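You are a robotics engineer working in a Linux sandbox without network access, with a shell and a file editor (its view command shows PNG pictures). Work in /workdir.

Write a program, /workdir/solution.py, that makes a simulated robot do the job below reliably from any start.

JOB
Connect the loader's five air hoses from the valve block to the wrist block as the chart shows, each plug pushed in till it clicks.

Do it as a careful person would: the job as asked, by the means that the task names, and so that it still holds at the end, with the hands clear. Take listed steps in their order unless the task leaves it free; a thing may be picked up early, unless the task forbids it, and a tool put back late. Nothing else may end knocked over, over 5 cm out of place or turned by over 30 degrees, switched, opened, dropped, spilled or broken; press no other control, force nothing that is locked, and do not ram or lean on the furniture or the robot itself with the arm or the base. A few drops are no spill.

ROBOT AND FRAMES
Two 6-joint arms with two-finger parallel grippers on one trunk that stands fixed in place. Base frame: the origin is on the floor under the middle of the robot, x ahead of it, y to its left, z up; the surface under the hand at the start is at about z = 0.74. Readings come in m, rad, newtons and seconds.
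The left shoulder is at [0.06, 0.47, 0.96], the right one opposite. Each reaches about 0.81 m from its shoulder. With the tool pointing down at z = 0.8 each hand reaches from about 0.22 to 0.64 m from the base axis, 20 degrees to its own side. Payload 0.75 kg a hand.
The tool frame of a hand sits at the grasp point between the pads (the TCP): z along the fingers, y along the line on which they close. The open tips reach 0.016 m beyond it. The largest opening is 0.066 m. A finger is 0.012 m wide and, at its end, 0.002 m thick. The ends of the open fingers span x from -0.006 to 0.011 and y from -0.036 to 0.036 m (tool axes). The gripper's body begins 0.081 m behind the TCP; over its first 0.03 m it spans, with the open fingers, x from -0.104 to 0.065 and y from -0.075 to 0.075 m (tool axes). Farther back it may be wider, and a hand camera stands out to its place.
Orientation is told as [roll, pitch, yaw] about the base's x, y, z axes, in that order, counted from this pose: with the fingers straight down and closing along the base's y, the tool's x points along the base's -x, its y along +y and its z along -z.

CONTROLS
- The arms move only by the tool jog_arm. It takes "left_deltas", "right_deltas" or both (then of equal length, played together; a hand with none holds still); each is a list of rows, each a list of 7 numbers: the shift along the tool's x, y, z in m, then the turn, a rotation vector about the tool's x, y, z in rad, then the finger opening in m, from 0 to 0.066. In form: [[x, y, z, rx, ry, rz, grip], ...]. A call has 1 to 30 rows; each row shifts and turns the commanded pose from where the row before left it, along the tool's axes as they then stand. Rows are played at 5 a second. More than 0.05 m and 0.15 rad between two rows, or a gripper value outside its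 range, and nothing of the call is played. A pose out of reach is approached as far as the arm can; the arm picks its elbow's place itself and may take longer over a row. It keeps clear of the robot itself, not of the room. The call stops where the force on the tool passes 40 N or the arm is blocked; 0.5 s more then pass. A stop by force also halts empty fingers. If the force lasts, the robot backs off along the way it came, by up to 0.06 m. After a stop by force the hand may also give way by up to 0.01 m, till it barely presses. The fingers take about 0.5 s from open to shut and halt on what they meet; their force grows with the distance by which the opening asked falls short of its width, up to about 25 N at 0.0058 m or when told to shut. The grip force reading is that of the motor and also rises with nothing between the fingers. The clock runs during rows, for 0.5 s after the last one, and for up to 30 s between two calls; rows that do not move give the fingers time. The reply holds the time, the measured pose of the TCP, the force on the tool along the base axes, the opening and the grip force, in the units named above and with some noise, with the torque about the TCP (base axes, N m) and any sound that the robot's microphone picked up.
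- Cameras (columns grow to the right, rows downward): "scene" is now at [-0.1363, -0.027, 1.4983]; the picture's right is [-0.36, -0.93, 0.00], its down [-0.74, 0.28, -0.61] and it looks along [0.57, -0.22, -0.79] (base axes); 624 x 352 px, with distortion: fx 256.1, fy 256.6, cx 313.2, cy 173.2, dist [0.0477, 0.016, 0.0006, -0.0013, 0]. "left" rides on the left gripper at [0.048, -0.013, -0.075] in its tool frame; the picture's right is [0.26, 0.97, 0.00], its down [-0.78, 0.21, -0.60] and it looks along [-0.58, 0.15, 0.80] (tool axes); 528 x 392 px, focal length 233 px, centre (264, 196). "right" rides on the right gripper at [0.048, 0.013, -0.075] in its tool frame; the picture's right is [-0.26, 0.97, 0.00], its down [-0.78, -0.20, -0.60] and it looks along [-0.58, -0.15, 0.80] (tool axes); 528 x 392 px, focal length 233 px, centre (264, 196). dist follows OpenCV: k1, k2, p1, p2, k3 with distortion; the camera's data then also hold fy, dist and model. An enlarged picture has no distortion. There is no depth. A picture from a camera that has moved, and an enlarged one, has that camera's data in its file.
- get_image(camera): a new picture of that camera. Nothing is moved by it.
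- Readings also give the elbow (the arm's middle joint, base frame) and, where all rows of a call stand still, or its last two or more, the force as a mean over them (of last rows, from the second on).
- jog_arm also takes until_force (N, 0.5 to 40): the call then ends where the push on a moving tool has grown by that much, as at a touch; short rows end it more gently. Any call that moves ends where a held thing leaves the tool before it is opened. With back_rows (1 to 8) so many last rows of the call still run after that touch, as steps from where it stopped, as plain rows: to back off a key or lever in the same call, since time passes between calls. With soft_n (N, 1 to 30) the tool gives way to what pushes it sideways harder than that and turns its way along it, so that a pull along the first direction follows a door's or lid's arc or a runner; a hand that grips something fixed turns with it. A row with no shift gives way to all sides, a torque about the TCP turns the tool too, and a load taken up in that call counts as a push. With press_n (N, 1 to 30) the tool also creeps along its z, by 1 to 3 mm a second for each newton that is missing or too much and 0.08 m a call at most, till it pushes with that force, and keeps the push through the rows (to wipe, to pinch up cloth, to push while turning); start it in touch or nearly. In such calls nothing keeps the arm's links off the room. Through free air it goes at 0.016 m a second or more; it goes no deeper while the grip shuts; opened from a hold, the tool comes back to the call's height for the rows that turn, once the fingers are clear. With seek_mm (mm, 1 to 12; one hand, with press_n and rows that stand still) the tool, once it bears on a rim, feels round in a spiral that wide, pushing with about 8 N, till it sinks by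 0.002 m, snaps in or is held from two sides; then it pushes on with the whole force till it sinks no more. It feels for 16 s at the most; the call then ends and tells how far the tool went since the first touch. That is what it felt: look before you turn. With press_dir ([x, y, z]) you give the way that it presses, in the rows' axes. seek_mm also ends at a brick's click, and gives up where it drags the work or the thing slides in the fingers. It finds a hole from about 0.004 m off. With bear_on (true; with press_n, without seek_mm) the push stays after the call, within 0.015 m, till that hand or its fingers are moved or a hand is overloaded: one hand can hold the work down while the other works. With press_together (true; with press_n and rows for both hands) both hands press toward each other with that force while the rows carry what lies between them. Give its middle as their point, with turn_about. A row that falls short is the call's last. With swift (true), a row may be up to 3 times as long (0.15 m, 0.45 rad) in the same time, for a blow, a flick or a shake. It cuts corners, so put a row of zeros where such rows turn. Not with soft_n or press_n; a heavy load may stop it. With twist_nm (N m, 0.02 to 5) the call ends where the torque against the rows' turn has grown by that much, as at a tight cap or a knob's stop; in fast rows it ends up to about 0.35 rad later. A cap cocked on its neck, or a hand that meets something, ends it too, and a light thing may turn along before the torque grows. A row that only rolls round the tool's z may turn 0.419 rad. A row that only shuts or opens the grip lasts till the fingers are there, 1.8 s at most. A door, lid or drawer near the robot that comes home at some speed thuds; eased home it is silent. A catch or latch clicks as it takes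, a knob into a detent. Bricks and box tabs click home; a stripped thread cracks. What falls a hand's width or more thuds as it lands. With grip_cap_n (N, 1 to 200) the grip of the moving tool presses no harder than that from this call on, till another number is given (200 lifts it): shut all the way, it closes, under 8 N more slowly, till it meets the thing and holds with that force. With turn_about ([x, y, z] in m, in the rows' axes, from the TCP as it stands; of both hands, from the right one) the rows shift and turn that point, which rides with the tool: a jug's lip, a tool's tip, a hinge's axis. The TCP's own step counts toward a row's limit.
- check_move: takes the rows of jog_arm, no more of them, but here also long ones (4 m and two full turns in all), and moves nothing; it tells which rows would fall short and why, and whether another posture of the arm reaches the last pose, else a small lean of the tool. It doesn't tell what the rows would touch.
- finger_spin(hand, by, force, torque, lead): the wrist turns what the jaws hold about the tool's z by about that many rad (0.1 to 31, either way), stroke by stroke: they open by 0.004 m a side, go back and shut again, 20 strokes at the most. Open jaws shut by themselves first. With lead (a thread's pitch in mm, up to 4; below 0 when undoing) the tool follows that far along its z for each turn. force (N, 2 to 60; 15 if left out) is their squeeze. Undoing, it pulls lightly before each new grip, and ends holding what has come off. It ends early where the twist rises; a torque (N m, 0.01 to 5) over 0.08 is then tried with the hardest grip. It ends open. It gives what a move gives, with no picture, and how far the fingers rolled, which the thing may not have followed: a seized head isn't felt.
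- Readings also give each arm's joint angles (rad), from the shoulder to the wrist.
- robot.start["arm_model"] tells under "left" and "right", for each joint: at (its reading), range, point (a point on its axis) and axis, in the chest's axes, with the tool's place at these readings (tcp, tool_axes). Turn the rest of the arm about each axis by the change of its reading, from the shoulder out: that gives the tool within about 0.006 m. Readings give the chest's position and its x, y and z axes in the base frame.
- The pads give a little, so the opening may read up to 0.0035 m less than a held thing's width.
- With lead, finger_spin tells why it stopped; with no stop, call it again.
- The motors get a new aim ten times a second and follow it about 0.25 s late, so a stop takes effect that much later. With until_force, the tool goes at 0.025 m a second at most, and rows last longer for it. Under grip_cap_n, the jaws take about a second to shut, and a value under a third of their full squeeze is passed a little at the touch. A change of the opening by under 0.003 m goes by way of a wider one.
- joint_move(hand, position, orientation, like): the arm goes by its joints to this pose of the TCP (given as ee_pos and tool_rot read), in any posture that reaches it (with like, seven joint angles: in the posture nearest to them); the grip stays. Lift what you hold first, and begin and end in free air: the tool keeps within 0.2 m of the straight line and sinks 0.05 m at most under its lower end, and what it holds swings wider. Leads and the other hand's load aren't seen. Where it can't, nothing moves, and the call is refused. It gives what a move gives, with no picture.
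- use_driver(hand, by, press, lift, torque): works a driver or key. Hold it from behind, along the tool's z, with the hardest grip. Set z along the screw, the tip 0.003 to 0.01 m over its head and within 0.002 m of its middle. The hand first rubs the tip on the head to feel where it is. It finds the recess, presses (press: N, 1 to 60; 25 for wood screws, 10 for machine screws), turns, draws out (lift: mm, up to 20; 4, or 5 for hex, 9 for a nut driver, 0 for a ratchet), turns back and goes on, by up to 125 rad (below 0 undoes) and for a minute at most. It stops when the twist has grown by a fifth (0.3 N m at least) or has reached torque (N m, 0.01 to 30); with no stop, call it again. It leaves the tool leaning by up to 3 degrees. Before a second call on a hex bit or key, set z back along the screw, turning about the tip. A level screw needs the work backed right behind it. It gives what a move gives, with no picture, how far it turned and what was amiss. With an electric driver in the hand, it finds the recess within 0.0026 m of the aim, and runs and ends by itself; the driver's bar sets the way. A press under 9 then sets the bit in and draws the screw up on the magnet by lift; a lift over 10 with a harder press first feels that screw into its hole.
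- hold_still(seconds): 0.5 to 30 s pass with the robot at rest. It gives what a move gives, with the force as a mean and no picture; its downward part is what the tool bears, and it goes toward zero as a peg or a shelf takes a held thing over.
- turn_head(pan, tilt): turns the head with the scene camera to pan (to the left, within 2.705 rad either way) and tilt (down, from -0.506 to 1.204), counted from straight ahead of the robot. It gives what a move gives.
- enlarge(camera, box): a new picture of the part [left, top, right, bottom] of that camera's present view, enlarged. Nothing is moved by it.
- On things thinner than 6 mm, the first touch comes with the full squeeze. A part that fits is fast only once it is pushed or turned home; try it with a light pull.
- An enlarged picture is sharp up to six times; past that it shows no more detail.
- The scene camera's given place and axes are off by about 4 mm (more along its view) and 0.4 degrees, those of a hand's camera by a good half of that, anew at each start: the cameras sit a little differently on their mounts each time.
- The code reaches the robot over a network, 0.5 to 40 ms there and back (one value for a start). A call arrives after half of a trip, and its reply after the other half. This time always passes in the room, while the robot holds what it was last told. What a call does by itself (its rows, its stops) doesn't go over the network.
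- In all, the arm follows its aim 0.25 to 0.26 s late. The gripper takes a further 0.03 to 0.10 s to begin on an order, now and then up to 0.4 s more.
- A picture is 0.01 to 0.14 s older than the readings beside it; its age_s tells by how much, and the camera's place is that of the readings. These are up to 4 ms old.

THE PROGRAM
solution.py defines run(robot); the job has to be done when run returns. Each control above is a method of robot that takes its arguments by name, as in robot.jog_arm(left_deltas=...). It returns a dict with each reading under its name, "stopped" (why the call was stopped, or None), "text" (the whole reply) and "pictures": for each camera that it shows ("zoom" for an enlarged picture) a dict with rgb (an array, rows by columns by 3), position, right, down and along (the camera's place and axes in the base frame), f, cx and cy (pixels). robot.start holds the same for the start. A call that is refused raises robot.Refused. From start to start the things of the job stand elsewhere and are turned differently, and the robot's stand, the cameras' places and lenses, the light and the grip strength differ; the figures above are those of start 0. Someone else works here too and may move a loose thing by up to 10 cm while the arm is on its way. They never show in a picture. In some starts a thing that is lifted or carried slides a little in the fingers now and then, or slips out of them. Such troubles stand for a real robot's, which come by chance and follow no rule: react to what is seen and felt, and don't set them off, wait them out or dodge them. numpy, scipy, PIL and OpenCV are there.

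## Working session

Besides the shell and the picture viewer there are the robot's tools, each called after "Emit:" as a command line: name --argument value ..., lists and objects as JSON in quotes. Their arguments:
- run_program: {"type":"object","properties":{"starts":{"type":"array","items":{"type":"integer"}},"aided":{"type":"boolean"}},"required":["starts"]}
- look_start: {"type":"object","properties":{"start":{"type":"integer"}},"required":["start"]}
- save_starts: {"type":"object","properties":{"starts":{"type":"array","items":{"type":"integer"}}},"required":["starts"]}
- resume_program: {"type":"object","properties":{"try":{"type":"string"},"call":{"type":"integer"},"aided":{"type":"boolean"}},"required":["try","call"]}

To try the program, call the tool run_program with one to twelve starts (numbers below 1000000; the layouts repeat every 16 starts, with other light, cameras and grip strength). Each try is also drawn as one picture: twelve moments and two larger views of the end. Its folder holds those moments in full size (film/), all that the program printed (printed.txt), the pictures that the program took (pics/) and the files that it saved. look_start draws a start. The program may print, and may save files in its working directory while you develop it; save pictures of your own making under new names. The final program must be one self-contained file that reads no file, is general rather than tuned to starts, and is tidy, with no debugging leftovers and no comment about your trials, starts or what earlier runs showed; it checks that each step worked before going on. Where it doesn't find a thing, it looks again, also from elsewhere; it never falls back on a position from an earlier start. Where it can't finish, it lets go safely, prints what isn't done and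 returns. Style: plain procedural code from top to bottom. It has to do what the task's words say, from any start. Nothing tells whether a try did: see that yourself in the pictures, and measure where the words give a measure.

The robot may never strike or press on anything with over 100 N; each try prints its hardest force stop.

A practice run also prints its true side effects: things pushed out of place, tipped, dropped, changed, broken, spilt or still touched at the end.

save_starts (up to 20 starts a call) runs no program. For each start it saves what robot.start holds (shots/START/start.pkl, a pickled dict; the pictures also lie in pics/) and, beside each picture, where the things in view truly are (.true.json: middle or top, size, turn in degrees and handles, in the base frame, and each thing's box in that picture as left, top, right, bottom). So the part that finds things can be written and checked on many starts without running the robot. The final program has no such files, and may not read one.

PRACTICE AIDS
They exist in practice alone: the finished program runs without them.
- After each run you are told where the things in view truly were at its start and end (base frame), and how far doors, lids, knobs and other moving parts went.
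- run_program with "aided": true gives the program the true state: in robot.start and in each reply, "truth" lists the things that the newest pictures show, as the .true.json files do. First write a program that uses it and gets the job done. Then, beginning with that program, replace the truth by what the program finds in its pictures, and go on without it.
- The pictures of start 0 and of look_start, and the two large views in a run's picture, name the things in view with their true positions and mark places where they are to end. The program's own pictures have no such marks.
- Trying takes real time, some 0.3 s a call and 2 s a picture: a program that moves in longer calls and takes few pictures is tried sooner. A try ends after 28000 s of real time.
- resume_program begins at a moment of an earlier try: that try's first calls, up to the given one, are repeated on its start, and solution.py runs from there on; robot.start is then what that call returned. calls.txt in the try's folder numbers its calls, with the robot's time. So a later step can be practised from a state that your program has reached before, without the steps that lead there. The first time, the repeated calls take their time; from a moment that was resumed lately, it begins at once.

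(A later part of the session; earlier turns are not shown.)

```bash
cd /workdir; sed -n 420,900p solution.py
```

```text
def plug_edges(eye):
    """Points on the edges of a plug that show from the eye, and the edges' directions, in the plug's frame."""
    ahead, angles = np.array([1.0, 0, 0]), np.arange(6) * np.pi / 3
    corners = HEX_RADIUS * np.c_[np.zeros(6), np.cos(angles), np.sin(angles)]
    normals = np.c_[np.zeros(6), np.cos(angles + np.pi / 6), np.sin(angles + np.pi / 6)]
    flat = HEX_RADIUS * np.cos(np.pi / 6)
    facing, end, side = normals @ eye > flat, HEX_HALF * ahead, unit(np.cross(ahead, eye))
    dome = (NOSE_TIP - NOSE_RADIUS) * ahead
    lines = [(corners[k] - end, corners[k] + end, 10) for k in range(6) if facing[k] or facing[k - 1]]
    for sign in (-1, 1):
        lines += [(corners[k] + sign * end, corners[k - 5] + sign * end, 5)
                  for k in range(6) if facing[k] or sign * eye[0] > HEX_HALF]
        lines.append((end + sign * NOSE_RADIUS * side, dome + sign * NOSE_RADIUS * side, 5))
        lines.append((sign * FERRULE_RADII[0] * side - end, sign * FERRULE_RADII[1] * side + FERRULE_END * ahead, 4))
    edges = [(a + (b - a) * (k + 1) / (count + 1), unit(b - a)) for a, b, count in lines for k in range(count)]
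    forward = unit(np.cross(eye - dome, side))
    for centre, radius, out in ((dome, NOSE_RADIUS, forward * np.sign(forward[0])),
                                (-end, FERRULE_RADII[0], np.cross(side, ahead))):
        edges += [(centre + radius * (out * np.cos(t) + side * np.sin(t)), side * np.cos(t) - out * np.sin(t))
                  for t in np.linspace(-1.3, 1.3, 9)]
    points, directions = map(np.array, zip(*edges))
    rays = (eye - points) / np.linalg.norm(eye - points, axis=1)[:, None]
    sight = points[:, None] + rays[:, None] * np.arange(0.001, 0.04, 0.001)[:, None]
    x, radius = sight[..., 0], np.hypot(sight[..., 1], sight[..., 2])
    in_body = (np.abs(x) < HEX_HALF) & ((sight @ normals.T).max(2) < flat - 0.0001)
    in_rear = (x < -HEX_HALF) & (radius < np.where(x > FERRULE_END, FERRULE_RADII[1] - 0.0002, HOSE_RADIUS + 0.0005))
    in_nose = (x > HEX_HALF) & (x < NOSE_TIP - 0.001) & (radius < NOSE_RADIUS - 0.0006)
    shown = ~(in_body | in_rear | in_nose).any(1)
    return points[shown], directions[shown]


def outline(view, centre, frame):
    """A plug's edge points in its own frame, their pixels and normals in the view, and the pixels in a mm."""
    points, directions = plug_edges(frame.T @ (view['position'] - centre))
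    pixels = project(view, centre + points @ frame.T)
    along = project(view, centre + (points + 1e-4 * directions) @ frame.T) - pixels
    normals = along[:, ::-1] * [1, -1] / np.linalg.norm(along, axis=1)[:, None]
    return points, pixels, normals, 0.001 * view['f'] / ((centre - view['position']) @ view['along'])


def picture_slopes(view, sigma):
    """How the log of each colour changes along the columns and along the rows."""
    logs = blur(np.log(view['rgb'].astype(np.float32) + 20), sigma)
    return [cv2.Sobel(logs, -1, *order, scale=1 / 8) for order in ((1, 0), (0, 1))]


def edge_strength(slopes, places, normals):
    """From 0 to 1, how sharply the picture changes along each normal, at a row of places for each."""
    change = sum(sample(slopes[k], places - 0.5) * normals[:, k, None, None] for k in (0, 1))
    return 1 - 0.04 / (np.linalg.norm(change, axis=2) + 0.04)


def slide_to_edges(view, slopes, centre, frame):
    """The centre, up to 6 mm across the view, at which a plug's outline covers the most edges."""
    _, pixels, normals, pixels_per_mm = outline(view, centre, frame)
    steps = np.arange(-6, 6.1, 0.4)
    shifts = np.stack(np.meshgrid(steps, steps), -1).reshape(-1, 2)
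    right, down = shifts[edge_strength(slopes, pixels[:, None] + shifts * pixels_per_mm, normals).mean(0).argmax()]
    return centre + 0.001 * (right * view['right'] + down * view['down'])


def snap_to_edges(view, slopes, centre, frame, widths):
    """Move a plug's outline onto the picture's edges, seeking them within widths (mm); gives (score, centre, frame)."""
    drift, doubt = np.zeros(6), np.array([0.01, 0.01, 0.01, 0.5, 0.12, 0.12])
    for width in widths:
        points, pixels, normals, pixels_per_mm = outline(view, centre, frame)
        offsets = np.linspace(-2.5, 2.5, 41) * width
        edge = edge_strength(slopes, pixels[:, None] + normals[:, None] * offsets[:, None] * pixels_per_mm, normals)
        before, at, after = edge[:, :-2], edge[:, 1:-1], edge[:, 2:]
        tops = at * (at >= before) * (at >= after)
        weights = tops * np.exp(-0.5 * (offsets[1:-1] / width) ** 2)
        best = np.arange(len(points)), weights.argmax(1)
        gaps = offsets[1:-1][best[1]] + (offsets[1] - offsets[0]) * vertex(before[best], at[best], after[best])
        motions = [*np.eye(3), *np.cross(np.eye(3)[:, None], points)]
        effect = np.array([((project(view, centre + (points + 1e-5 * motion) @ frame.T) - pixels) * normals).sum(1)
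                           for motion in motions]).T / (1e-5 * pixels_per_mm)
        step, noise = np.zeros(6), max(0.6 * width, 0.24)
        for _ in range(4):
            trusted = effect.T * weights[best] / (noise ** 2 + (gaps - effect @ step) ** 2)
            step = np.linalg.solve(trusted @ effect + np.diag(doubt ** -2), trusted @ gaps - drift / doubt ** 2)
        drift += step
        centre, frame = centre + frame @ step[:3], frame @ rotation(step[3:])
    return np.mean(tops[best] * np.exp(-0.5 * ((gaps - effect @ step) / 0.2) ** 2)), centre, frame


def fit_plug(view, guesses):
    """The plug's pose that fits the picture best, from guesses of (centre, axis), as (score, centre, frame)."""
    soft, sharp = picture_slopes(view, 1.8), picture_slopes(view, 1.0)
    starts = [(centre, frame_along(axis, roll)) for centre, axis in guesses for roll in np.radians(range(0, 60, 10))]
    rough = [snap_to_edges(view, sharp, slide_to_edges(view, soft, centre, frame), frame, (1.0, 0.7, 0.5))
             for centre, frame in starts]
    rough.sort(key=lambda fit: -fit[0])
    fine = [snap_to_edges(view, sharp, centre, frame, (0.7, 0.5, 0.35, 0.25)) for _, centre, frame in rough[:3]]
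    return max(fine, key=lambda fit: fit[0])


def standing_out(view, block, mouth):
    """How far the plug in a port stands out from where it is when fully home."""
    ahead, left, _ = block['frame'].T
    slopes, centre, scores = picture_slopes(view, 0.8), mouth - HEX_HALF * ahead, []
    outs, asides = np.meshgrid(np.arange(-0.004, 0.011, 0.0002), np.linspace(-0.001, 0.001, 7))
    shifts = asides.reshape(-1, 1) * left - outs.reshape(-1, 1) * ahead
    for roll in np.radians(range(0, 60, 6)):
        frame = frame_along(ahead, roll)
        points, _, normals, _ = outline(view, centre, frame)
        outside = points[:, 0] < HEX_HALF + 1e-4
        places = (centre + points[outside] @ frame.T)[:, None] + shifts
        scores.append(edge_strength(slopes, project(view, places), normals[outside]).mean(0).reshape(outs.shape))
    best = np.max(scores, (0, 1))
    return np.average(outs[0], weights=np.maximum(best - best.max() + 0.05, 0))


def fit_ring(view, block, mouth):
    """Where the view puts the ring that should lie around the mouth; None if too little of it shows."""
    left, res, radius = block['frame'][:, 1], 0.0002, RING_RADIUS
    brass = blur(brassiness(rectify(view, mouth + 0.025 * (left + UP), -left, -UP, 251, 251, res)), 1.2)
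    angles = np.radians(np.arange(0, 360, 5))
    spokes = np.c_[np.cos(angles), np.sin(angles)]

    def ridge(centres):
        inner, on, outer = [sample(brass, 125 + (centres[:, None] + (radius + offset) * spokes) / res)
                            for offset in (-0.0024, 0, 0.0024)]
        return on - np.maximum(inner, outer)

    steps = np.arange(-0.011, 0.0111, 0.0005)
    centres = np.stack(np.meshgrid(steps, steps), -1).reshape(-1, 2)
    centre = centres[np.clip(ridge(centres), 0, 0.3).sum(1).argmax()]
    radii = radius + np.linspace(-0.0026, 0.0026, 27)
    for _ in range(3):
        heights = ridge(centre[None])[0]
        shown = heights > max(0.06, 0.45 * np.percentile(heights, 85))
        if shown.sum() < 16:
            return None
        profiles = sample(brass, 125 + (centre + radii[:, None] * spokes[shown, None]) / res)
        mass = np.maximum(profiles - (profiles[:, 13] - 0.6 * heights[shown])[:, None], 0)
        gaps, effect = mass @ radii / mass.sum(1) - radius, np.c_[spokes[shown], np.full(shown.sum(), radius)]
        step = least_squares(lambda trial: np.r_[(effect @ trial - gaps) / 0.0002, trial[2] / 0.01], np.zeros(3),
                             loss='soft_l1', x_scale=[0.001, 0.001, 0.1]).x
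        centre = centre + step[:2]
    if abs(step[2]) > 0.045 or np.std(effect @ step - gaps) > 0.0003:
        return None
    return view['position'] + (mouth - centre[0] * left - centre[1] * UP - view['position']) / (1 + step[2])


# ---------------------------------------------------------------- the hands

def new_hand(robot, name):
    """All that is kept about one hand; error is how far it truly is from its reading, as a shift and a turn."""
    model = robot.start['arm_model'][name]
    joints = {key: np.array(model[key], float)[JOINTS] for key in ('at', 'range', 'point', 'axis')}
    u, _, v = np.linalg.svd(np.array(model['tool_axes']).T)
    hand = {'robot': robot, 'name': name, 'reply': robot.start, 'error': np.zeros(6), 'errors': [], 'grip': WIDE_OPEN,
            'middle': None, 'depths': [], 'clicked': False, 'joints': joints, 'tool': (np.array(model['tcp']), u @ v)}
    position, frame = tool_pose(hand)
    view = robot.start['pictures'][name]
    hand['camera'] = {**view, 'position': frame.T @ (view['position'] - position),
                      **{axis: frame.T @ view[axis] for axis in ('right', 'down', 'along')}}
    return hand


def reading(hand, name):
    return np.array(hand['reply'][hand['name'] + '_' + name])


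def tool_pose(hand):
    """Where the TCP and the tool's frame truly are, as far as is known."""
    frame = Rotation.from_euler('xyz', reading(hand, 'tool_rot')).as_matrix() @ TOOL_DOWN
    return reading(hand, 'ee_pos') + hand['error'][:3], rotation(hand['error'][3:]) @ frame


def tool_frame(axis, pitch, roll):
    """The tool over a plug with this axis: its fingers lean toward the nose by pitch, then it rolls about the axis."""
    return frame_along(axis, roll) @ rotation([0, -pitch, 0]) @ TOOL_DOWN


def arm_pose(hand, angles):
    """The TCP, the tool's frame, the Jacobian and the joints' places at these angles."""
    joints, start = hand['joints'], hand['robot'].start
    turn, offset = np.array(start['chest axes']).T, np.array(start['chest position'])
    axes, points = [], []
    for axis, point, angle in zip(joints['axis'], joints['point'], angles - joints['at']):
        axes.append(turn @ axis)
        points.append(turn @ point + offset)
        turn = turn @ rotation(axis * angle)
        offset = points[-1] - turn @ point
    tcp = turn @ hand['tool'][0] + offset
    return tcp, turn @ hand['tool'][1], np.c_[np.cross(axes, tcp - points), axes].T, np.array(points)


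def strain(hand, position, frame):
    """How awkward a pose is for the arm: 0 with room to spare, infinite if it is out of reach."""
    position, frame = position - hand['error'][:3], rotation(-hand['error'][3:]) @ frame
    angles = hand['joints']['at'].copy()
    tcp, _, _, points = arm_pose(hand, angles)
    stretch = np.linalg.norm(position - frame[:, 2] * np.linalg.norm(tcp - points[4]) - points[1])
    if stretch > FULL_STRETCH:
        return np.inf
    for _ in range(25):
        tcp, tool, jacobian, _ = arm_pose(hand, angles)
        miss = np.r_[position - tcp, rotation_vector(frame @ tool.T)]
        if np.abs(miss).max() < 1e-3:
            break
        step = np.linalg.solve(jacobian.T @ jacobian + 1e-5 * np.eye(6), jacobian.T @ miss)
        angles += step * min(1, 0.35 / np.abs(step).max())
    low, high = hand['joints']['range'].T
    if np.abs(miss).max() > 1e-3 or np.any(angles < low + 0.1) or np.any(angles > high - 0.1) or angles[4] < 0.25:
        return np.inf
    return ramp(stretch, FULL_STRETCH - 0.04, FULL_STRETCH) ** 2 + ramp(angles[4], 0.7, 0.25) ** 2


def rows_for(frame, travel, turn, grip, step):
    """Rows that shift a tool with this frame by travel and turn it by turn, both along the base axes."""
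    count = int(max(1, np.ceil(np.linalg.norm(travel) / step), np.ceil(np.linalg.norm(turn) / (0.1 + step))))
    return [np.r_[(rotation(turn * k / count) @ frame).T @ travel / count, frame.T @ turn / count, grip].tolist()
            for k in range(count)]


def shift(hand, travel, turn=np.zeros(3), step=0.03, rest=0, **options):
    """Move the hand's command by a travel and a turn; False if the arm was stopped or fell short."""
    unturn, reached = rotation(-hand['error'][3:]), True
    rows = rows_for(unturn @ tool_pose(hand)[1], travel, unturn @ turn, hand['grip'], step)
    rows += [[0, 0, 0, 0, 0, 0, hand['grip']]] * rest
    for first in range(0, len(rows), 30):
        hand['reply'] = hand['robot'].jog_arm(**{hand['name'] + '_deltas': rows[first:first + 30]}, **options)
        hand['clicked'] |= any(sound in str(hand['reply'].get('heard')) for sound in ('snap', 'click'))
        reached &= 'out of reach' not in hand['reply']['text']
        if hand['reply']['stopped']:
            return False
    return reached


def move(hand, position, frame, step=0.03):
    """Go to a pose; where the arm falls short on the way, go on for a bit without turning and try again."""
    for _ in range(5):
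        now, turned = tool_pose(hand)
        if shift(hand, position - now, rotation_vector(frame @ turned.T), step) or hand['reply']['stopped']:
            return
        rest = position - tool_pose(hand)[0]
        if np.linalg.norm(rest) < 0.025:
            return
        shift(hand, 0.4 * rest * [1, 1, 0], step=step)


def glide(hand, position, frame, axis):
    """A slow step along an axis toward a pose, taking out most of the hand's offset from that line."""
    now, turned = tool_pose(hand)
    miss = position - now
    return shift(hand, 0.7 * miss + 0.3 * axis * (miss @ axis), 0.7 * rotation_vector(frame @ turned.T), 0.004)


def set_grip(hand, opening, **options):
    hand['grip'] = opening
    shift(hand, np.zeros(3), rest=2, **options)


def holds_plug(hand):
    return hand['grip'] == 0 and 0.011 < reading(hand, 'opening') < 0.019


def in_reach(hand, poses):
    """Whether the robot itself finds that the hand can go through these poses."""
    rows, unturn, (now, turned) = [], rotation(-hand['error'][3:]), tool_pose(hand)
    for position, frame in poses:
        rows += rows_for(unturn @ turned, position - now, unturn @ rotation_vector(frame @ turned.T), hand['grip'], 4)
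        now, turned = position, frame
    text = hand['robot'].check_move(**{hand['name'] + '_deltas': rows})['text']
    return 'every row is in reach' in text


def park(hand):
    """Take the empty hand out of the scene camera's view of the table, and go back to its usual error."""
    if hand['errors']:
        hand['error'] = np.median(hand['errors'], 0)
    goal = np.array([0.30, 0.44 if hand['name'] == 'left' else -0.46, 1.02])
    height = tool_pose(hand)[0][2]
    if height < 0.87:
        shift(hand, UP * (0.89 - height))
    for _ in range(3):
        if np.linalg.norm(tool_pose(hand)[0] - goal) > 0.025:
            move(hand, goal, TOOL_DOWN, 0.04)


# ---------------------------------------------------------------- looking

def zoom(robot, camera, view, point, angle):
    """An enlarged picture around a point, reaching about an angle to either side; view tells where the camera is."""
    size = np.array(view['rgb'].shape[1::-1])
    half = size / 2 * min(1, 2 * angle * view['f'] / size[0])
    middle = np.clip(project(view, point), half, size - half)
    box = np.r_[middle - half, middle + half].astype(int).tolist()
    return robot.enlarge(camera=camera, box=box)['pictures']['zoom']


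def hand_view(hand, point=None, angle=None):
    """The hand camera's picture with the hand's error put right: all of it, or enlarged around a point."""
    position, frame = tool_pose(hand)
    if point is None:
        view = hand['robot'].get_image(camera=hand['name'])['pictures'][hand['name']]
    else:
        view = zoom(hand['robot'], hand['name'], hand['camera'], frame.T @ (point - position), angle)
    view = corrected(view, hand['error'], reading(hand, 'ee_pos'))
    if point is None and mat_colour(view) is not None:
        hand['mat'] = mat_colour(view)
    return view


def update_error(hand, blocks, guesses=((0, 0, 0),), needed=9):
    """Measure the hand's error anew against the blocks; False if they didn't show well enough."""
    view, tcp = hand_view(hand), tool_pose(hand)[0]
    change, agreeing = max((locate_hand(view, blocks, tcp, guess) for guess in guesses), key=lambda fit: fit[1])
    if agreeing >= needed:
        turn = rotation_vector(rotation(change[3:]) @ rotation(hand['error'][3:]))
        hand['error'] = np.r_[hand['error'][:3] + change[:3], turn]
        hand['errors'].append(hand['error'].copy())
    return agreeing >= needed


def survey(robot):
    """Find both blocks and read the chart, turning the head elsewhere if need be; None if that fails."""
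    for pan, tilt in ((-0.08, 0.85), (0.1, 0.8), (-0.3, 0.8)):
        robot.turn_head(pan=pan, tilt=tilt)
        scene = robot.get_image(camera='scene')['pictures']['scene']
        ahead = np.array([0.55, 0.9 * np.sin(pan), 0.8])
        wide = zoom(robot, 'scene', scene, ahead, 0.45)
        blocks = [measure_block(zoom(robot, 'scene', scene, centre + 0.01, 0.2), centre, yaw)
                  for _, centre, yaw in find_port_rows(wide, ahead)]
        mat = mat_colour(wide)
        if mat is None or len(blocks) < 2 or None in blocks:
            continue
        behind = (blocks[0]['centre'] + blocks[1]['centre']) / 2 + 0.22 * blocks[0]['frame'][:, 0] + 0.09 * UP
        for aside, angle in ((0, 0.3), (0.12, 0.3), (-0.12, 0.3), (0, 0.5)):
            middle = behind + aside * blocks[0]['frame'][:, 1]
            chart = read_chart(zoom(robot, 'scene', scene, middle, angle), mat, blocks, middle)
            if chart:
                return {'scene': scene, 'mat': mat, 'blocks': blocks, 'chart': chart, 'seated': set(), 'home': {}}
    return None


def calibrate(hand, block, blocks):
    """Show the hand its block, from one place after another, till its error is known."""
    ahead, left, _ = block['frame'].T
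    for back, aside, height, pitch in ((0.065, 0, 0.085, 0.45), (0.08, 0.03, 0.11, 0.35), (0.08, -0.03, 0.09, 0.55)):
        move(hand, block['centre'] - back * ahead + aside * left + height * UP, tool_frame(ahead, pitch, 0), 0.04)
        if update_error(hand, blocks, product((0, -0.02, 0.02), repeat=3), needed=14):
            return True
    return False


def plugs_in(maps, cell):
    """The plugs of unfinished hoses that lie in front of the blocks."""
    block = cell['blocks'][0]
    colours = [colour for colour in COLOURS if not {(colour, 0), (colour, 1)} <= cell['seated']]
    return [plug for colour in colours for plug in find_plugs(maps, colour)
            if (plug['centre'] - block['centre']) @ block['frame'][:, 0] < 0]


def plugs_from_head(robot, cell):
    """Map the table anew through the head's camera; gives the plugs that lie on it."""
    valve, wrist = [block['centre'] * [1, 1, 0] + [-0.16, 0, LYING_Z] for block in cell['blocks']]
    views = [zoom(robot, 'scene', cell['scene'], point, 0.31) for point in (valve + [0, 0.03, 0], wrist - [0, 0.08, 0])]
    cell['table'] = table_maps(views, cell['mat'], (valve + wrist) / 2 - [0.01, 0.02, 0], (0.38, 0.9))
    return plugs_in(cell['table'], cell)


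def plugs_from_hand(hand, cell, aside):
    """Look straight down beside the robot's deck, which hides the table's near edge from the head."""
    side = HANDS.index(hand['name'])
    position = np.array([0.27, cell['blocks'][side]['centre'][1] + (1 - 2 * side) * aside, 0.98])
    move(hand, position, tool_frame(np.array([1.0, 0, 0]), -0.1, 0), 0.04)
    return plugs_in(table_maps([hand_view(hand)], hand['mat'], position + [0.05, 0, 0], (0.4, 0.56)), cell)


def plugs_in_ports(robot, cell):
    """For each end whose port shows a plug of the right colour, how far that plug stands out."""
    outs = {}
    for side, block in enumerate(cell['blocks']):
        ahead, left, _ = block['frame'].T
        view = zoom(robot, 'scene', cell['scene'], block['centre'] - 0.01 * ahead, 0.2)
        for colour in COLOURS:
            mouth = mouth_of(cell, (colour, side))
            strip = colour_maps(rectify(view, mouth + 0.004 * left, -left, -ahead, 9, 50, 0.001), cell['mat'])
            body, ferrule = strip[colour][6:21].mean(), strip['brass'][20:, 3:6].mean()
            if body > 0.5 and ferrule > 0.08:
                outs[colour, side] = standing_out(view, block, mouth)
    return outs


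# ---------------------------------------------------------------- planning

def gripper_points(opening):
    """Points on the outside of the fingers, of the rail and of the camera, in the tool's frame."""
    points = [(x * (0.006 + 0.28 * up), y * (opening / 2 + 0.002 + 0.4 * up), FINGER_TIP - up)
              for up in np.arange(0, 0.08, 0.008) for x in (-1, 0, 1) for y in (-1, 1)]
    points += [(x, y, -0.079) for x in (-0.025, 0.025) for y in np.linspace(-0.08, 0.08, 9)]
    return np.array(points + [(x, y, -0.078) for x in (-0.104, 0.07) for y in (-0.035, 0, 0.035)])


def clearance(cell, position, frame):
    """How far the gripper stays from the blocks and from the plugs that are seated in them."""
    points, gaps = position + gripper_points(0.026) @ frame.T, []
    for side, block in enumerate(cell['blocks']):
        x, y, z = ((points - block['centre']) @ block['frame']).T
        for front, half_width, top in ((0, 0.114, BLOCK_TOP), (-0.005, 0.136, TABLE_Z + 0.007 - PORT_Z)):
            gaps.append(np.max([front - x, np.abs(y) - half_width, z - top], 0).min())
        for port in [cell['chart'][colour][side] for colour, end in cell['seated'] if end == side]:
            from_axis = np.linalg.norm([np.minimum(x + 0.036, 0), y - (2 - port) * PORT_PITCH, z], axis=0)
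            gaps.append(from_axis.min() - 0.009)
    return min(gaps)


def grasp_pose(hand, plug, pitch, roll):
    """The tool's pose with its fingertips on the table, either side of a lying plug."""
    axis = unit(plug['frame'][:, 0] * [1, 1, 0])
    frame = tool_frame(axis, pitch, roll)
    tips = plug['centre'] - 0.0015 * axis - (hand['middle'] or 0) * frame[:, 1] - 0.003 * frame_along(axis, roll)[:, 2]
    return tips - FINGER_TIP * frame[:, 2], frame


def plan_insertion(hand, cell, end, pitch):
    """The least awkward roll of the hand at an end's port, as (cost, roll); the cost is infinite if none will do."""
    ahead, mouth, options = cell['blocks'][end[1]]['frame'][:, 0], mouth_of(cell, end), [(np.inf, 0)]
    for roll in np.radians(range(-40, 41, 8)):
        frame = tool_frame(ahead, pitch, roll)
        position = mouth - HEX_HALF * ahead - frame @ USUAL_HOLD
        room = clearance(cell, position, frame)
        if room > 0.003:
            cost = 4 * roll ** 2 + 2 * ramp(room, 0.007, 0.003)
            options.append((cost + max(strain(hand, position + lead * ahead, frame) for lead in (-0.045, 0.015)), roll))
    return min(options)


def plan_grasps(hand, cell, plug):
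    """The ways in which a hand can take a plug, best first, as (cost, pitch, roll)."""
    options = []
    for pitch in PITCHES:
        for roll in np.radians(range(-32, 33, 8)):
            position, frame = grasp_pose(hand, plug, pitch, roll)
            room = clearance(cell, position, frame)
            if room > 0.002:
                cost = 8 * roll ** 2 + 2 * abs(pitch - PITCHES[0]) + 3 * ramp(room, 0.012, 0.002)
                options.append((cost + strain(hand, position, frame), pitch, roll))
    return sorted(option for option in options if option[0] < np.inf)


def approach(position, frame):
    """The poses on the way down to a grasp."""
    hover = position - HOVER * frame[:, 2]
    return [(np.r_[hover[:2], 0.89], frame), (hover, frame), (position, frame)]


def can_grasp(hand, position, frame):
    """Whether the robot finds a grasp in reach, with some room to spare toward the table and its own body."""
    return in_reach(hand, approach(position + 0.006 * frame[:, 2] - [0.005, 0, 0], frame))


def plan_job(hands, cell, plug, end):
    """The hand, pitch and roll with which a plug is best taken; None if no hand can take it.

    A hand that can't reach the port comes last: it only brings the plug to where the other one can take over.
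    """
    options = []
    for k, hand in enumerate(hands):
        grasps = plan_grasps(hand, cell, plug)
        insertions = {pitch: plan_insertion(hand, cell, end, pitch)[0] for pitch in {grasp[1] for grasp in grasps}}
        options += [(cost + min(insertions[pitch], 8) + 0.5 * (hand['name'] != HANDS[end[1]]), k, pitch, roll)
                    for cost, pitch, roll in grasps]
    for cost, k, pitch, roll in sorted(options)[:25]:
        if can_grasp(hands[k], *grasp_pose(hands[k], plug, pitch, roll)):
            return hands[k], pitch, roll
    return None


def assign_ends(cell, plugs):
    """The lying plugs by the end (colour, block) that each is to be: the one more to the left goes to the valves."""
    ends = {}
    for plug in reversed(plugs):
        sides = [side for side in (0, 1) if (plug['colour'], side) not in cell['seated']]
        twins = [other for other in plugs if other['colour'] == plug['colour'] and other is not plug]
        leftward = plug['centre'][1] - twins[0]['centre'][1] if twins else plug['frame'][1, 0]
```

```bash
cd /workdir; sed -n 900,1453p solution.py | head -c 29500
```

```text
        leftward = plug['centre'][1] - twins[0]['centre'][1] if twins else plug['frame'][1, 0]
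        ends[plug['colour'], sides[0] if leftward > 0 else sides[-1]] = plug
    return ends


def lying_place(cell, plug, seated, end):
    """Where an end's plug lies with these ends seated: it is drawn along if the hose's other end goes far."""
    other = other_end(end)
    excess = np.linalg.norm(plug['centre'] - mouth_of(cell, other)) - 0.9 * HOSE_LENGTH
    return plug['centre'] - max(excess, 0) * (other in seated - cell['seated']) * plug['frame'][:, 0]


def hose_end(cell, plugs, seated, end):
    """Where a hose leaves an end's plug, and how it sets out.

    A hidden plug is put where its hose last shows or, if that runs on past the near edge, at its full length.
    """
    if end in seated:
        ahead = cell['blocks'][end[1]]['frame'][:, 0]
        return mouth_of(cell, end) + (FERRULE_END - HEX_HALF) * ahead, -ahead - 0.3 * UP
    if end in plugs:
        axis = plugs[end]['frame'][:, 0]
        return lying_place(cell, plugs[end], seated, end) + FERRULE_END * axis, -0.5 * axis
    other = other_end(end)
    anchor = plugs[other]['centre'] if other in plugs else mouth_of(cell, other)
    points = np.vstack([find_hose(cell['table'], end[0])[0], anchor + 0.001 * UP])
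    last = points[np.linalg.norm(points - anchor, axis=1).argmax()]
    if last[0] < NEAR_EDGE + 0.03:
        last = np.r_[(anchor + (HOSE_LENGTH + 0.06) * unit(last - anchor))[:2], LYING_Z]
    return last, np.zeros(3)


def hose_curve(cell, plugs, seated, colour):
    """Points along the course that a hose is likely to take with these ends seated."""
    (start, out), (finish, back) = [hose_end(cell, plugs, seated, (colour, side)) for side in (0, 1)]
    t = np.linspace(0, 1, 60)[:, None]
    for bulge in np.arange(0.04, 0.3, 0.01):
        curve = ((1 - t) ** 3 * start + 3 * (1 - t) ** 2 * t * (start + bulge * out)
                 + 3 * (1 - t) * t ** 2 * (finish + bulge * back) + t ** 3 * finish)
        if np.linalg.norm(np.diff(curve, axis=0), axis=1).sum() > HOSE_LENGTH:
            break
    return curve


def covering_risks(cell, plugs):
    """For each plug, the risk of meeting plugs under other hoses if it goes first and the rest in their best order."""
    cases = [(end, drawn) for end in plugs for drawn in (False, True)]
    places = np.array([lying_place(cell, plugs[end], ENDS if drawn else set(), end) for end, drawn in cases])
    risks = {}
    for colour in COLOURS:
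        foreign = np.array([end[0] != colour for end, _ in cases])
        risks[colour, ()] = foreign * ramp(values_at(cell['table'], (colour, 'gap'), places)[:, 0], 0.02, 0.011)
        for sides in ((0,), (1,), (0, 1)):
            if all((colour, side) in plugs for side in sides):
                curve = hose_curve(cell, plugs, cell['seated'] | {(colour, side) for side in sides}, colour)
                gaps = np.linalg.norm((curve - places[:, None])[..., :2], axis=2).min(1)
                risks[colour, sides] = foreign * 0.6 * np.exp(-(gaps / 0.03) ** 2)
    least, totals = {frozenset(plugs): 0}, {}
    for count in reversed(range(len(plugs))):
        for taken in map(frozenset, combinations(plugs, count)):
            risk = sum(risks[colour, tuple(side for side in (0, 1) if (colour, side) in taken)] for colour in COLOURS)
            totals = {end: risk[cases.index((end, other_end(end) in taken))] + least[taken | {end}]
                      for end in plugs.keys() - taken}
            least[taken] = min(totals.values())
    return totals


# ---------------------------------------------------------------- taking a plug

def close_maps(hand, point):
    """The hand camera's view of the table around a point, and its colour maps."""
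    view = hand_view(hand, point, 0.55)
    mat = mat_colour(view)
    return view, table_maps([view], hand['mat'] if mat is None else mat, point, (0.16, 0.16))


def landing_rooms(maps, plug):
    """For each landing (a shift along the plug, with its opening), how clear of other hoses the fingers come down."""
    heading, rooms = np.arctan2(plug['frame'][1, 0], plug['frame'][0, 0]), {}
    for along, opening in LANDINGS.items():
        tips = 1000 * along + np.array([-10, -5, 0, 5, 10]), (500 * opening + 2) * np.array([-1, -0.5, 0.5, 1])
        rooms[along] = min(values_at(maps, (other, 'gap'), plug['centre'], heading, *tips).min()
                           for other in COLOURS if other != plug['colour'])
    return rooms


def look_closely(hand, plug):
    """The plug as the hand's camera now finds it, with the room at each landing; None if it doesn't show there."""
    view, maps = close_maps(hand, plug['centre'])
    near = [found for found in find_plugs(maps, plug['colour']) if same_plug(found, plug)][:1]
    guesses = near + [plug] * ('rooms' in plug)
    if not guesses:
        return None
    score, centre, frame = fit_plug(view, [(guess['centre'], guess['frame'][:, 0]) for guess in guesses])
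    seen = {**guesses[-1], 'centre': centre, 'frame': frame} if score > (0.33 if near else 0.4) else guesses[-1]
    return seen if 'rooms' in seen else {**seen, 'rooms': landing_rooms(maps, near[0])}


def measure_hold(hand, view):
    """Find how the plug sits in the fingers; False if it doesn't show there."""
    position, frame = tool_pose(hand)
    centre, axis = position + frame @ hand['held'][0], frame @ hand['held'][1]
    score, centre_now, plug = fit_plug(view, [(centre, axis)])
    if score < 0.52:
        slid = [(centre + along * axis, rotation(tip * frame[:, 1]) @ axis)
                for along in (-0.008, 0, 0.008) for tip in (-0.2, 0, 0.2)]
        score, centre_now, plug = fit_plug(view, slid)
    if score > 0.45:
        hand['held'] = frame.T @ (centre_now - position), frame.T @ plug[:, 0]
    return score > 0.45


def held_view(hand):
    position, frame = tool_pose(hand)
    return hand_view(hand, position + frame @ (hand['held'][0] + 0.008 * hand['held'][1]), 0.38)


def touch_down(hand, position, frame):
    """Go along the fingers toward a pose and on till they stop on something; gives how far the command overshot."""
    down, stalls = frame[:, 2], 0
    depth = (tool_pose(hand)[0] - position) @ down
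    for _ in range(16):
        aim = np.clip(-0.009, depth + 0.003, depth + 0.008)
        going, before = glide(hand, position + aim * down, frame, down), depth
        depth = (tool_pose(hand)[0] - position) @ down
        stalls = stalls + 1 if depth - before < 0.001 else 0
        if not going or stalls == 6 or reading(hand, 'force')[2] > (6 if stalls else 9):
            break
    return 0.003 * max(stalls, 1) * going


def part_hoses(hand, cell, plug, pitch, roll):
    """Set the fingertips down where other hoses leave room, spread them and draw them along to the plug's sides."""
    position, frame = grasp_pose(hand, plug, pitch, roll)
    axis, down = unit(plug['frame'][:, 0] * [1, 1, 0]), frame[:, 2]
    options = [along for along in LANDINGS if along == 0 or (clearance(cell, position + along * axis, frame) > 0.004
                                                             and strain(hand, position + along * axis, frame) < np.inf)]
    along = max(options, key=lambda along: min(plug['rooms'][along], 0.004) - 0.03 * abs(along))
    move(hand, position + along * axis - 0.045 * down, frame, 0.01)
    hand['grip'] = LANDINGS[along]
    overshoot = touch_down(hand, position + along * axis, frame)
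    rise = 0.002 + (HALF_OPEN - hand['grip']) / 2 * abs(np.tan(roll))
    height = (position + along * axis - tool_pose(hand)[0]) @ down + rise
    hand['grip'] = HALF_OPEN
    shift(hand, -(overshoot + rise) * down, step=0.004, rest=1)
    for rest in np.linspace(along, 0, 2 + round(abs(along) / 0.01))[1:]:
        glide(hand, position + rest * axis - height * down, frame, axis)


def pick_up(hand, cell, plug, end, pitch, roll, parting):
    """Take a plug from the table and lift it; False if it isn't seen to sit in the fingers after that."""
    hand['grip'] = HALF_OPEN
    for pose in approach(*grasp_pose(hand, plug, pitch, roll))[:2]:
        move(hand, *pose, 0.04)
    plug = look_closely(hand, plug)
    plan = plug and plan_job([hand], cell, plug, end)
    if not plan:
        return False
    position, frame = grasp_pose(hand, plug, *plan[1:])
    if parting and plug['rooms'][0] < 0.003:
        part_hoses(hand, cell, plug, *plan[1:])
    else:
        move(hand, position - 0.025 * frame[:, 2], frame, 0.01)
    plug = look_closely(hand, plug)
    position, frame = grasp_pose(hand, plug, *plan[1:])
    hand['grip'] = 0.027 if hand['middle'] is None else 0.023
    touch_down(hand, position, frame)
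    set_grip(hand, 0)
    position, turned = tool_pose(hand)
    hand['held'] = turned.T @ (plug['centre'] - position), turned.T @ unit(plug['frame'][:, 0] * [1, 1, 0])
    if holds_plug(hand):
        shift(hand, -0.03 * frame[:, 2], step=0.008)
    if not (holds_plug(hand) and measure_hold(hand, held_view(hand))):
        return False
    hand['middle'] = hand['held'][0][1]
    hand['depths'].append(hand['held'][0][2])
    return True


def let_go(hand, opening=0.026, **options):
    """Open the fingers, wider than whatever is between them, and draw them back."""
    set_grip(hand, float(np.clip(reading(hand, 'opening') + 0.009, opening, WIDE_OPEN)), **options)
    shift(hand, -0.05 * tool_pose(hand)[1][:, 2], step=0.012)


# ---------------------------------------------------------------- freeing a plug by its hose

def places_around(point, reach):
    steps = np.arange(-reach, reach + 0.001, 0.01)
    return np.r_[point[:2], LYING_Z] + np.stack(np.meshgrid(steps, steps, 0), -1).reshape(-1, 3)


def room_at(cell, colour, places):
    """How far places on the table lie from the hoses of other colours and from the work area's edges, up to 0.04."""
    valve, wrist = [block['centre'] for block in cell['blocks']]
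    x, y, _ = places.T
    gaps = [values_at(cell['table'], (other, 'gap'), places)[:, 0] for other in COLOURS if other != colour]
    gaps += [x - NEAR_EDGE, valve[0] - 0.05 - x, valve[1] + 0.15 - y, y - wrist[1] + 0.15]
    return np.minimum(np.min(gaps, 0), 0.04)


def open_place(cell, colour, spot, plug, anchor):
    """Where to take a spot of a hose so that its plug, trailing behind, comes to lie in the open; None if nowhere."""
    goals = places_around(spot, 0.24 if plug[0] < NEAR_EDGE else 0.1)
    length, distances = np.linalg.norm(plug - spot), np.linalg.norm(plug - goals, axis=1)[:, None] + 1e-6
    trailing = goals + (plug - goals) * np.minimum(length / distances, 1)
    room = np.min([room_at(cell, colour, trailing), room_at(cell, colour, goals) + 0.025,
                   np.linalg.norm(trailing - plug, axis=1)], 0)
    travels = np.linalg.norm(goals - spot, axis=1)
    tether = np.maximum(np.linalg.norm(spot - anchor) - 0.03 * travels, HOSE_LENGTH - 0.03 - 1.2 * length)
    farthest = cell['blocks'][0]['centre'][0] - 0.075
    allowed = (np.linalg.norm(goals - anchor, axis=1) <= tether) & (goals[:, 0] < farthest)
    score = np.where(allowed, room - 0.05 * travels, -1)
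    return goals[score.argmax()] if score.max() > min(0, plug[0] - NEAR_EDGE + 0.02) else None


def hose_pose(hand, spot, heading):
    """The tool's pose with its fingertips on the table, either side of a hose."""
    frame = tool_frame(rotation(UP * heading)[:, 0], 0.17, 0)
    return spot - (hand['middle'] or 0) * frame[:, 1] - 0.005 * UP - FINGER_TIP * frame[:, 2], frame


def plan_pull(hands, cell, plugs, end, skip):
    """A hand, a free spot on the hose near an end's plug, the heading there and the way to pull it; None if none is."""
    plug, anchor = [hose_end(cell, plugs, cell['seated'], (end[0], side))[0] for side in (end[1], 1 - end[1])]
    spots, headings, gaps = find_hose(cell['table'], end[0])
    distances = np.linalg.norm(spots - plug, axis=1)
    tried = 0.02 * skip
    for k in np.argsort(distances):
        if gaps[k] < 0.011 or distances[k] < tried + 0.015 or np.linalg.norm(spots[k] - anchor) < 0.1:
            continue
        tried = distances[k]
        goal = open_place(cell, end[0], spots[k], plug, anchor)
        if goal is None:
            continue
        options = []
        for index, hand in enumerate(hands):
            for heading in (headings[k], headings[k] + np.pi):
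                poses = [hose_pose(hand, place, heading) for place in (spots[k], goal)]
                if min(clearance(cell, *pose) for pose in poses) > 0.005:
                    cost = max(strain(hand, *pose) for pose in poses) + 0.5 * (index != end[1])
                    options.append((cost, index, heading))
        for cost, index, heading in sorted(options):
            if cost < np.inf and all(can_grasp(hands[index], *hose_pose(hands[index], place, heading))
                                     for place in (spots[k], goal)):
                return hands[index], spots[k], heading, goal - spots[k]
    return None


def pull_hose(hand, colour, spot, heading, travel):
    """Pinch a hose at a spot and carry it over the others, so lightly that it slides if it snags."""
    hand['grip'] = HALF_OPEN
    for pose in approach(*hose_pose(hand, spot, heading))[:2]:
        move(hand, *pose, 0.04)
    for height in (0.025, 0.02):
        spots, headings, gaps = find_hose(close_maps(hand, spot)[1], colour)
        distances = np.linalg.norm(spots - spot, axis=1) + (gaps < 0.009)
        if distances.min(initial=1) > 0.025:
            return
        k = (distances - 0.5 * np.minimum(gaps, 0.02)).argmin()
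        spot, heading = spots[k], heading + (headings[k] - heading + np.pi / 2) % np.pi - np.pi / 2
        position, frame = hose_pose(hand, spot, heading)
        move(hand, position - height * frame[:, 2], frame, 0.01)
    hand['grip'] = opening = float(np.clip(2 * gaps[k] - 0.012, 0.016, HALF_OPEN))
    shift(hand, -touch_down(hand, position, frame) * frame[:, 2])
    for height in (0, 0.003, 0.015, 0.027):
        if height:
            set_grip(hand, opening, grip_cap_n=200)
            glide(hand, position + height * UP, frame, UP)
        set_grip(hand, 0, grip_cap_n=4)
        if 0.001 < reading(hand, 'opening') < 0.008:
            for way in (0.055 * UP, travel + 0.055 * UP, travel + 0.015 * UP):
                move(hand, position + way, frame, 0.008)
            break
    let_go(hand, opening, grip_cap_n=200)


# ---------------------------------------------------------------- plugging it in

def nose_pose(hand, tip, axis, roll):
    """The tool's pose that puts the held plug's nose at a point, along an axis."""
    centre, held_axis = hand['held']
    frame = frame_along(axis, roll) @ (TOOL_DOWN @ frame_along(held_axis * [-1, 1, -1])).T
    return tip - frame @ (centre + NOSE_TIP * held_axis), frame


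def nose_offset(hand, block, mouth):
    """The held plug's nose from a port's mouth, in the block's frame."""
    position, frame = tool_pose(hand)
    return block['frame'].T @ (position + frame @ (hand['held'][0] + NOSE_TIP * hand['held'][1]) - mouth)


def sight(hand, block, mouth):
    """Measure the plug and the port's ring in one picture, and take their offset up into the hand's error."""
    view = held_view(hand)
    if not holds_plug(hand) or not measure_hold(hand, view):
        return False
    ring = fit_ring(view, block, mouth)
    if ring is not None:
        hand['error'][:3] += mouth - ring
    return True


def yielding(hand, force):
    """How far the command must lie beyond the tool (travel, turn) for the soft joints to put this force on the plug."""
    jacobian = arm_pose(hand, reading(hand, 'joint angles')[JOINTS])[2]
    wrench = np.r_[force, np.cross(tool_pose(hand)[1] @ hand['held'][0], force)]
    return np.split(jacobian @ (jacobian.T @ wrench / JOINT_STIFFNESS), 2)


def push_home(hand, block, mouth, roll, lead, limit):
    """Push the entered plug along its axis, harder step by step up to limit, till it clicks and sits; then ease off.

    The push is given up if the plug hasn't gone in by lead under a light one, is cocked, or slides in the fingers.
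    """
    ahead, force = block['frame'][:, 0], 0
    entered, *aside = nose_offset(hand, block, mouth)
    line, before, depth = mouth + block['frame'][:, 1:] @ np.clip(aside, -0.001, 0.001), entered - 0.0015, entered
    while force < limit:
        now, turned = tool_pose(hand)
        position, frame = nose_pose(hand, line + depth * ahead, ahead, roll)
        travel, turn = yielding(hand, 2 * ahead)
        if not shift(hand, travel + (depth - before) * ahead + 0.5 * (position - now),
                     turn + 0.3 * rotation_vector(frame @ turned.T), 0.004, rest=1):
            return
        force, before = force + 2, depth
        depth, *aside = nose_offset(hand, block, mouth)
        if hand['clicked']:
            limit = min(limit, force + 2, SETTLING_PUSH)
        stuck = (force == 8 and depth < entered + lead) or (force >= 10 and np.hypot(*aside) > 0.0045)
        if stuck or depth > HOME_DEPTH + 0.006 or reading(hand, 'force') @ ahead < -32:
            break
    shift(hand, *yielding(hand, -force * ahead), 0.005)


def holds_well(hand, cell, end, roll):
    """Whether the plug sits firmly in the fingers, and so that they stay clear of the block when it is home."""
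    ahead = cell['blocks'][end[1]]['frame'][:, 0]
    room = clearance(cell, *nose_pose(hand, mouth_of(cell, end) + HOME_DEPTH * ahead, ahead, roll))
    along, _, depth = hand['held'][0]
    return room > 0.002 and along > -0.011 and depth < max(0.021, min(hand['depths'][:-1], default=0) + 0.005)


def plug_in(hand, cell, end):
    """Carry the held plug to an end's port and push it in till it clicks; False if it didn't."""
    block, mouth = cell['blocks'][end[1]], mouth_of(cell, end)
    ahead = block['frame'][:, 0]
    cost, roll = plan_insertion(hand, cell, end, np.arcsin(hand['held'][1][2]))
    if cost == np.inf or not holds_well(hand, cell, end, roll):
        return False
    above, frame = nose_pose(hand, mouth - 0.035 * ahead + 0.07 * UP, ahead, roll)
    start = tool_pose(hand)[0]
    shift(hand, np.r_[0.2 * (above - start)[:2], above[2] - start[2]], step=0.02)
    if holds_plug(hand):
        move(hand, above, frame, 0.025)
    if not holds_plug(hand):
        return False
    if not update_error(hand, cell['blocks']):
        move(hand, above + 0.05 * unit(mouth_of(cell, other_end(end)) - mouth), frame, 0.025)
        update_error(hand, cell['blocks'])
        move(hand, above, frame, 0.025)
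    for higher in (0, 0, 0.0015, -0.0015):
        aim = mouth + higher * UP
        move(hand, *nose_pose(hand, aim - 0.036 * ahead, ahead, roll), 0.015)
        hand['clicked'] = False
        for depth in (-0.03, -0.023, -0.017, -0.012, -0.008, -0.005, -0.002, 0.001, 0.004, 0.006):
            glide(hand, *nose_pose(hand, aim + depth * ahead, ahead, roll), ahead)
            if depth in (-0.03, -0.012) and not (sight(hand, block, mouth) and holds_well(hand, cell, end, roll)):
                return False
        for _ in range(2):
            depth, *aside = nose_offset(hand, block, mouth)
            if depth > 0.002 and np.hypot(*aside) > 0.002:
                glide(hand, *nose_pose(hand, mouth + (depth - 0.001) * ahead, ahead, roll), ahead)
        if nose_offset(hand, block, mouth)[0] > 0.002:
            push_home(hand, block, mouth, roll, 0.0015, HARDEST_PUSH)
        if hand['clicked']:
            return True
        shift(hand, -0.025 * ahead, step=0.004)
    return False


def lay_down(hand, cell, plug, end):
    """Set the held plug on a free part of the table: near where it lay or, for the other hand, toward its port.

    A hose whose other end is seated isn't stretched; one whose other end lies free isn't pushed.
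    """
    shift(hand, UP * max(0, 0.86 - tool_pose(hand)[0][2]), step=0.02)
    target = mouth_of(cell, end)
    axes = [rotation(UP * heading * (1 - 2 * end[1]))[:, 0] for heading in np.radians((80, 45, 10))]
    if plan_insertion(hand, cell, end, PITCHES[0])[0] < np.inf:
        target, axes = plug['centre'], [plug['frame'][:, 0]] + axes
    goals = places_around(target, 0.3)
    score = room_at(cell, end[0], goals) - 0.1 * np.linalg.norm(goals - target, axis=1)
    if other_end(end) in cell['seated']:
        score -= np.maximum(np.linalg.norm(goals - mouth_of(cell, other_end(end)), axis=1) - 0.85 * HOSE_LENGTH, 0)
    else:
        score -= 0.3 * np.maximum((plug['centre'] - goals) @ plug['frame'][:, 0], 0)
    poses = (nose_pose(hand, goal + NOSE_TIP * axis, axis, 0) for goal in goals[np.argsort(-score)] for axis in axes)
    position, frame = next((pose for pose in poses if strain(hand, *pose) < 0.5 and clearance(cell, *pose) > 0.01),
                           tool_pose(hand))
    for pose in approach(position, frame)[:2]:
        move(hand, *pose, 0.025)
    touch_down(hand, position, frame)


def press_again(hand, cell, end, out):
    """Take hold of a plug that stands out of its port and push it home."""
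    block, mouth, pitch = cell['blocks'][end[1]], mouth_of(cell, end), PITCHES[0]
    ahead, roll = block['frame'][:, 0], plan_insertion(hand, cell, end, pitch)[1]
    centre = mouth - (HEX_HALF + out) * ahead
    hand['held'] = USUAL_HOLD + [0, hand['middle'] or 0, 0], np.array([-np.cos(pitch), 0, np.sin(pitch)])
    hand['grip'], hand['clicked'] = 0.032, False
    position, frame = nose_pose(hand, centre + NOSE_TIP * ahead, ahead, roll)
    for pose in approach(position, frame)[:2]:
        move(hand, *pose, 0.04)
    update_error(hand, cell['blocks'])
    move(hand, position - 0.025 * frame[:, 2], frame, 0.01)
    score, seen, _ = fit_plug(hand_view(hand, centre, 0.5), [(centre, ahead)])
    if score > 0.45:
        hand['error'][:3] += centre - seen
    for height in (0.016, 0.008, 0.003, 0):
        glide(hand, position - height * frame[:, 2], frame, frame[:, 2])
    set_grip(hand, 0)
    if holds_plug(hand):
        position, frame = tool_pose(hand)
        hand['held'] = frame.T @ (centre - position), frame.T @ ahead
        push_home(hand, block, mouth, roll, -np.inf, SETTLING_PUSH if out < 0.0025 else HARDEST_PUSH)
    let_go(hand)


# ---------------------------------------------------------------- the job

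def choose_job(hands, cell, plugs, misses):
    """The free plug to take next, with its end and plan; None if there is none.

    A hose that goes slack on the way to a port pushes its other plug a little, which matters near the table's edge.
    """
    ranks = covering_risks(cell, plugs) if plugs else {}
    for end, plug in plugs.items():
        ranks[end] += 0.3 * misses[end] - 0.5 * plug['centre'][0] - 0.05 * (other_end(end) in cell['seated'])
        if other_end(end) in plugs:
            other = plugs[other_end(end)]['centre']
            slack = ramp(np.linalg.norm(other - mouth_of(cell, end)) - HOSE_LENGTH, 0.1, 0.04)
            ranks[end] += 0.15 * slack * ramp(other[0], NEAR_EDGE + 0.01, NEAR_EDGE - 0.03)
    for end in sorted(ranks, key=ranks.get):
        plan = misses[end] < MOST_MISSES and plan_job(hands, cell, plugs[end], end)
        if plan:
            return plugs[end], end, plan
    return None


def search_near_edge(hands, cell, found):
    """The plugs that the head found, and those that the hands find where it can't see, by their ends."""
    for aside in (0.03, 0.13):
        for side, hand in enumerate(hands):
            missing = ENDS - cell['seated'] - assign_ends(cell, found).keys()
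            if any(end[1] == side or aside > 0.1 for end in missing):
                found = found + [plug for plug in plugs_from_hand(hand, cell, aside)
                                 if not any(same_plug(plug, other) for other in found)]
                park(hand)
    return assign_ends(cell, found)


def free_a_plug(hands, cell, plugs, pulls):
    """Draw one of the remaining plugs into the open by its hose; False if there is no way to."""
    for end in sorted(ENDS - cell['seated'], key=lambda end: (pulls[end], end)):
        plan = plan_pull(hands, cell, plugs, end, pulls[end] % 3)
        pulls[end] += 1
        if plan:
            pull_hose(plan[0], end[0], *plan[1:])
            park(plan[0])
            return True
    return False


def connect_end(hand, cell, plug, end, pitch, roll, parting):
    """Take a plug to its port; False, with the plug on the table again, if it didn't click home."""
    seated = False
    try:
        seated = pick_up(hand, cell, plug, end, pitch, roll, parting) and plug_in(hand, cell, end)
    finally:
        if holds_plug(hand) and not seated:
            lay_down(hand, cell, plug, end)
        if hand['grip'] == 0:
            let_go(hand)
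    return seated


def loose_plugs(robot, cell):
    """Note which ports are taken; gives how far each plug stands out that isn't where it was when it clicked."""
    outs = plugs_in_ports(robot, cell)
    cell['seated'] = set(outs)
    cell['home'] = {end: np.clip(outs[end], -0.0005, 0.0005) if out is None else out
                    for end, out in cell['home'].items() if end in outs}
    return {end: out for end, out in outs.items() if out > cell['home'].get(end, -np.inf) + 0.0012}


def connect_hoses(robot, hands, cell):
    """Plug in one end after another, looking anew before each, till the head's camera finds them all home."""
    misses, pulls, presses, idle = Counter(), Counter(), Counter(), 0
    for _ in range(MOST_ROUNDS):
        loose = {end: out for end, out in loose_plugs(robot, cell).items() if presses[end] < 3}
        if loose:
            end = min(loose)
            hand = min(hands, key=lambda hand: plan_insertion(hand, cell, end, PITCHES[0]))
            press_again(hand, cell, end, loose[end])
            presses[end] += 1
            cell['home'][end] = None if hand['clicked'] else cell['home'].get(end, 0) + 0.0004
            park(hand)
            continue
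        if cell['seated'] == ENDS or idle == MOST_IDLE_ROUNDS:
            return
        found = plugs_from_head(robot, cell)
        plugs = assign_ends(cell, found)
        job = choose_job(hands, cell, plugs, misses)
        if not job or other_end(job[1]) not in cell['seated'] | plugs.keys():
            plugs = search_near_edge(hands, cell, found)
            job = choose_job(hands, cell, plugs, misses)
        if job:
            plug, end, (hand, pitch, roll) = job
            misses[end] += 1
            if connect_end(hand, cell, plug, end, pitch, roll, parting=misses[end] != 2):
                cell['home'][end] = None
                misses.clear()
            park(hand)
        else:
            idle += not free_a_plug(hands, cell, plugs, pulls)
            misses.clear()


def run(robot):
    hands = [new_hand(robot, name) for name in HANDS]
    for hand in hands:
        park(hand)
    cell = survey(robot)
    if cell is None:
        print('No hose is connected: the blocks or the chart were not found.')
        return
    for hand, block in zip(hands, cell['blocks']):
        known = calibrate(hand, block, cell['blocks'])
        park(hand)
        if not known:
            print(f"No hose is connected: the {hand['name']} hand's camera didn't find its block.")
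            return
    try:
        connect_hoses(robot, hands, cell)
    except robot.Refused as refusal:
        print(f'Stopped early, as the robot refused a call: {refusal}')
        for hand in hands:
            let_go(hand)
            park(hand)
    loose = loose_plugs(robot, cell)
    for colour, side in sorted(ENDS - cell['seated'] | loose.keys()):
        print(f'Not done: the {colour} hose is not plugged into the {BLOCK_NAMES[side]} block.')
```

```bash
cd /workdir; cat tmp/R.py; echo ------; cat tmp/R3.py; ls runs/042_start4013; head -5 runs/042_start4013/calls.txt | cut -c1-400
```

```text
# replay port readings from a final-build try's pictures: python3 R.py RUN
from L import *
import json,os
def pics(run):
    out=[]
    for j in sorted(glob.glob(f'/workdir/runs/{run}/pics/*.json'),key=lambda p:int(os.path.basename(p).split('_')[0])):
        if 'true' in j: continue
        d=json.load(open(j)); d={k:np.array(v) if isinstance(v,list) else v for k,v in d.items()}
        d['file']=j[:-5]+'.png'; d['n']=int(os.path.basename(j).split('_')[0]); d['kind']=os.path.basename(j).split('_')[1][:-5]; out.append(d)
    return [p for p in out if p['n']>0]
def ld(p): return {**p,'rgb':cv2.imread(p['file'])[...,::-1].copy()}
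class Fake:
    def __init__(s,ps): s.ps=list(ps)
    def turn_head(s,**k): pass
    def get_image(s,camera): return {'pictures':{camera:ld(s.ps.pop(0))}}
    def enlarge(s,**k): return {'pictures':{'zoom':ld(s.ps.pop(0))}}
def replay(run):
    ps=pics(run); cell=survey(Fake(ps))
    calls=[l.split() for l in open(f'/workdir/runs/{run}/calls.txt')]
    pc=[c for c in calls if c[3] in('get_image','enlarge')]
    assert len(pc)==len(ps),(len(pc),len(ps))
    for p,c in zip(ps,pc): p['call']=int(c[0]); p['t']=float(c[1])
    z=[p for p in ps[5:] if p['kind']=='zoom' and p['position'][2]>1.3 and p['f']>1200]
    return ps,cell,z
if __name__=='__main__':
    ps,cell,z=replay(sys.argv[1])
    for a,b in zip(z[::2],z[1::2]):
        plugs_in_ports(Fake([a,b]),cell); print(a['call'],a['n'],a['t'],N[-1][1])
------
# pictures of a final-build try by call number: python3 R3.py RUN call...
from R import *
run=sys.argv[1]; ps,cell,z=replay(run)
if len(sys.argv)==4 and sys.argv[2]=='list':
    a,b=map(int,sys.argv[3].split('-')); print(' '.join(f"{p['call']}:{'S' if p['position'][2]>1.3 else 'H'}{int(p['f'])}" for p in ps if a<=p['call']<=b)); sys.exit()
ims=[]
for c in map(int,sys.argv[2:]):
    p=min(ps,key=lambda p:abs(p['call']-c)); im=cv2.imread(p['file']); cv2.putText(im,str(p['call']),(3,14),0,0.5,(255,0,255),1); ims.append(im)
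mont(ims,'/workdir/tmp/a.png',3)
calls.txt
film
film.png
pics
printed.txt
solution.py
1 2.4 s jog_arm
2 4.3 s jog_arm
3 5.4 s turn_head
4 5.5 s get_image
5 5.5 s enlarge
```

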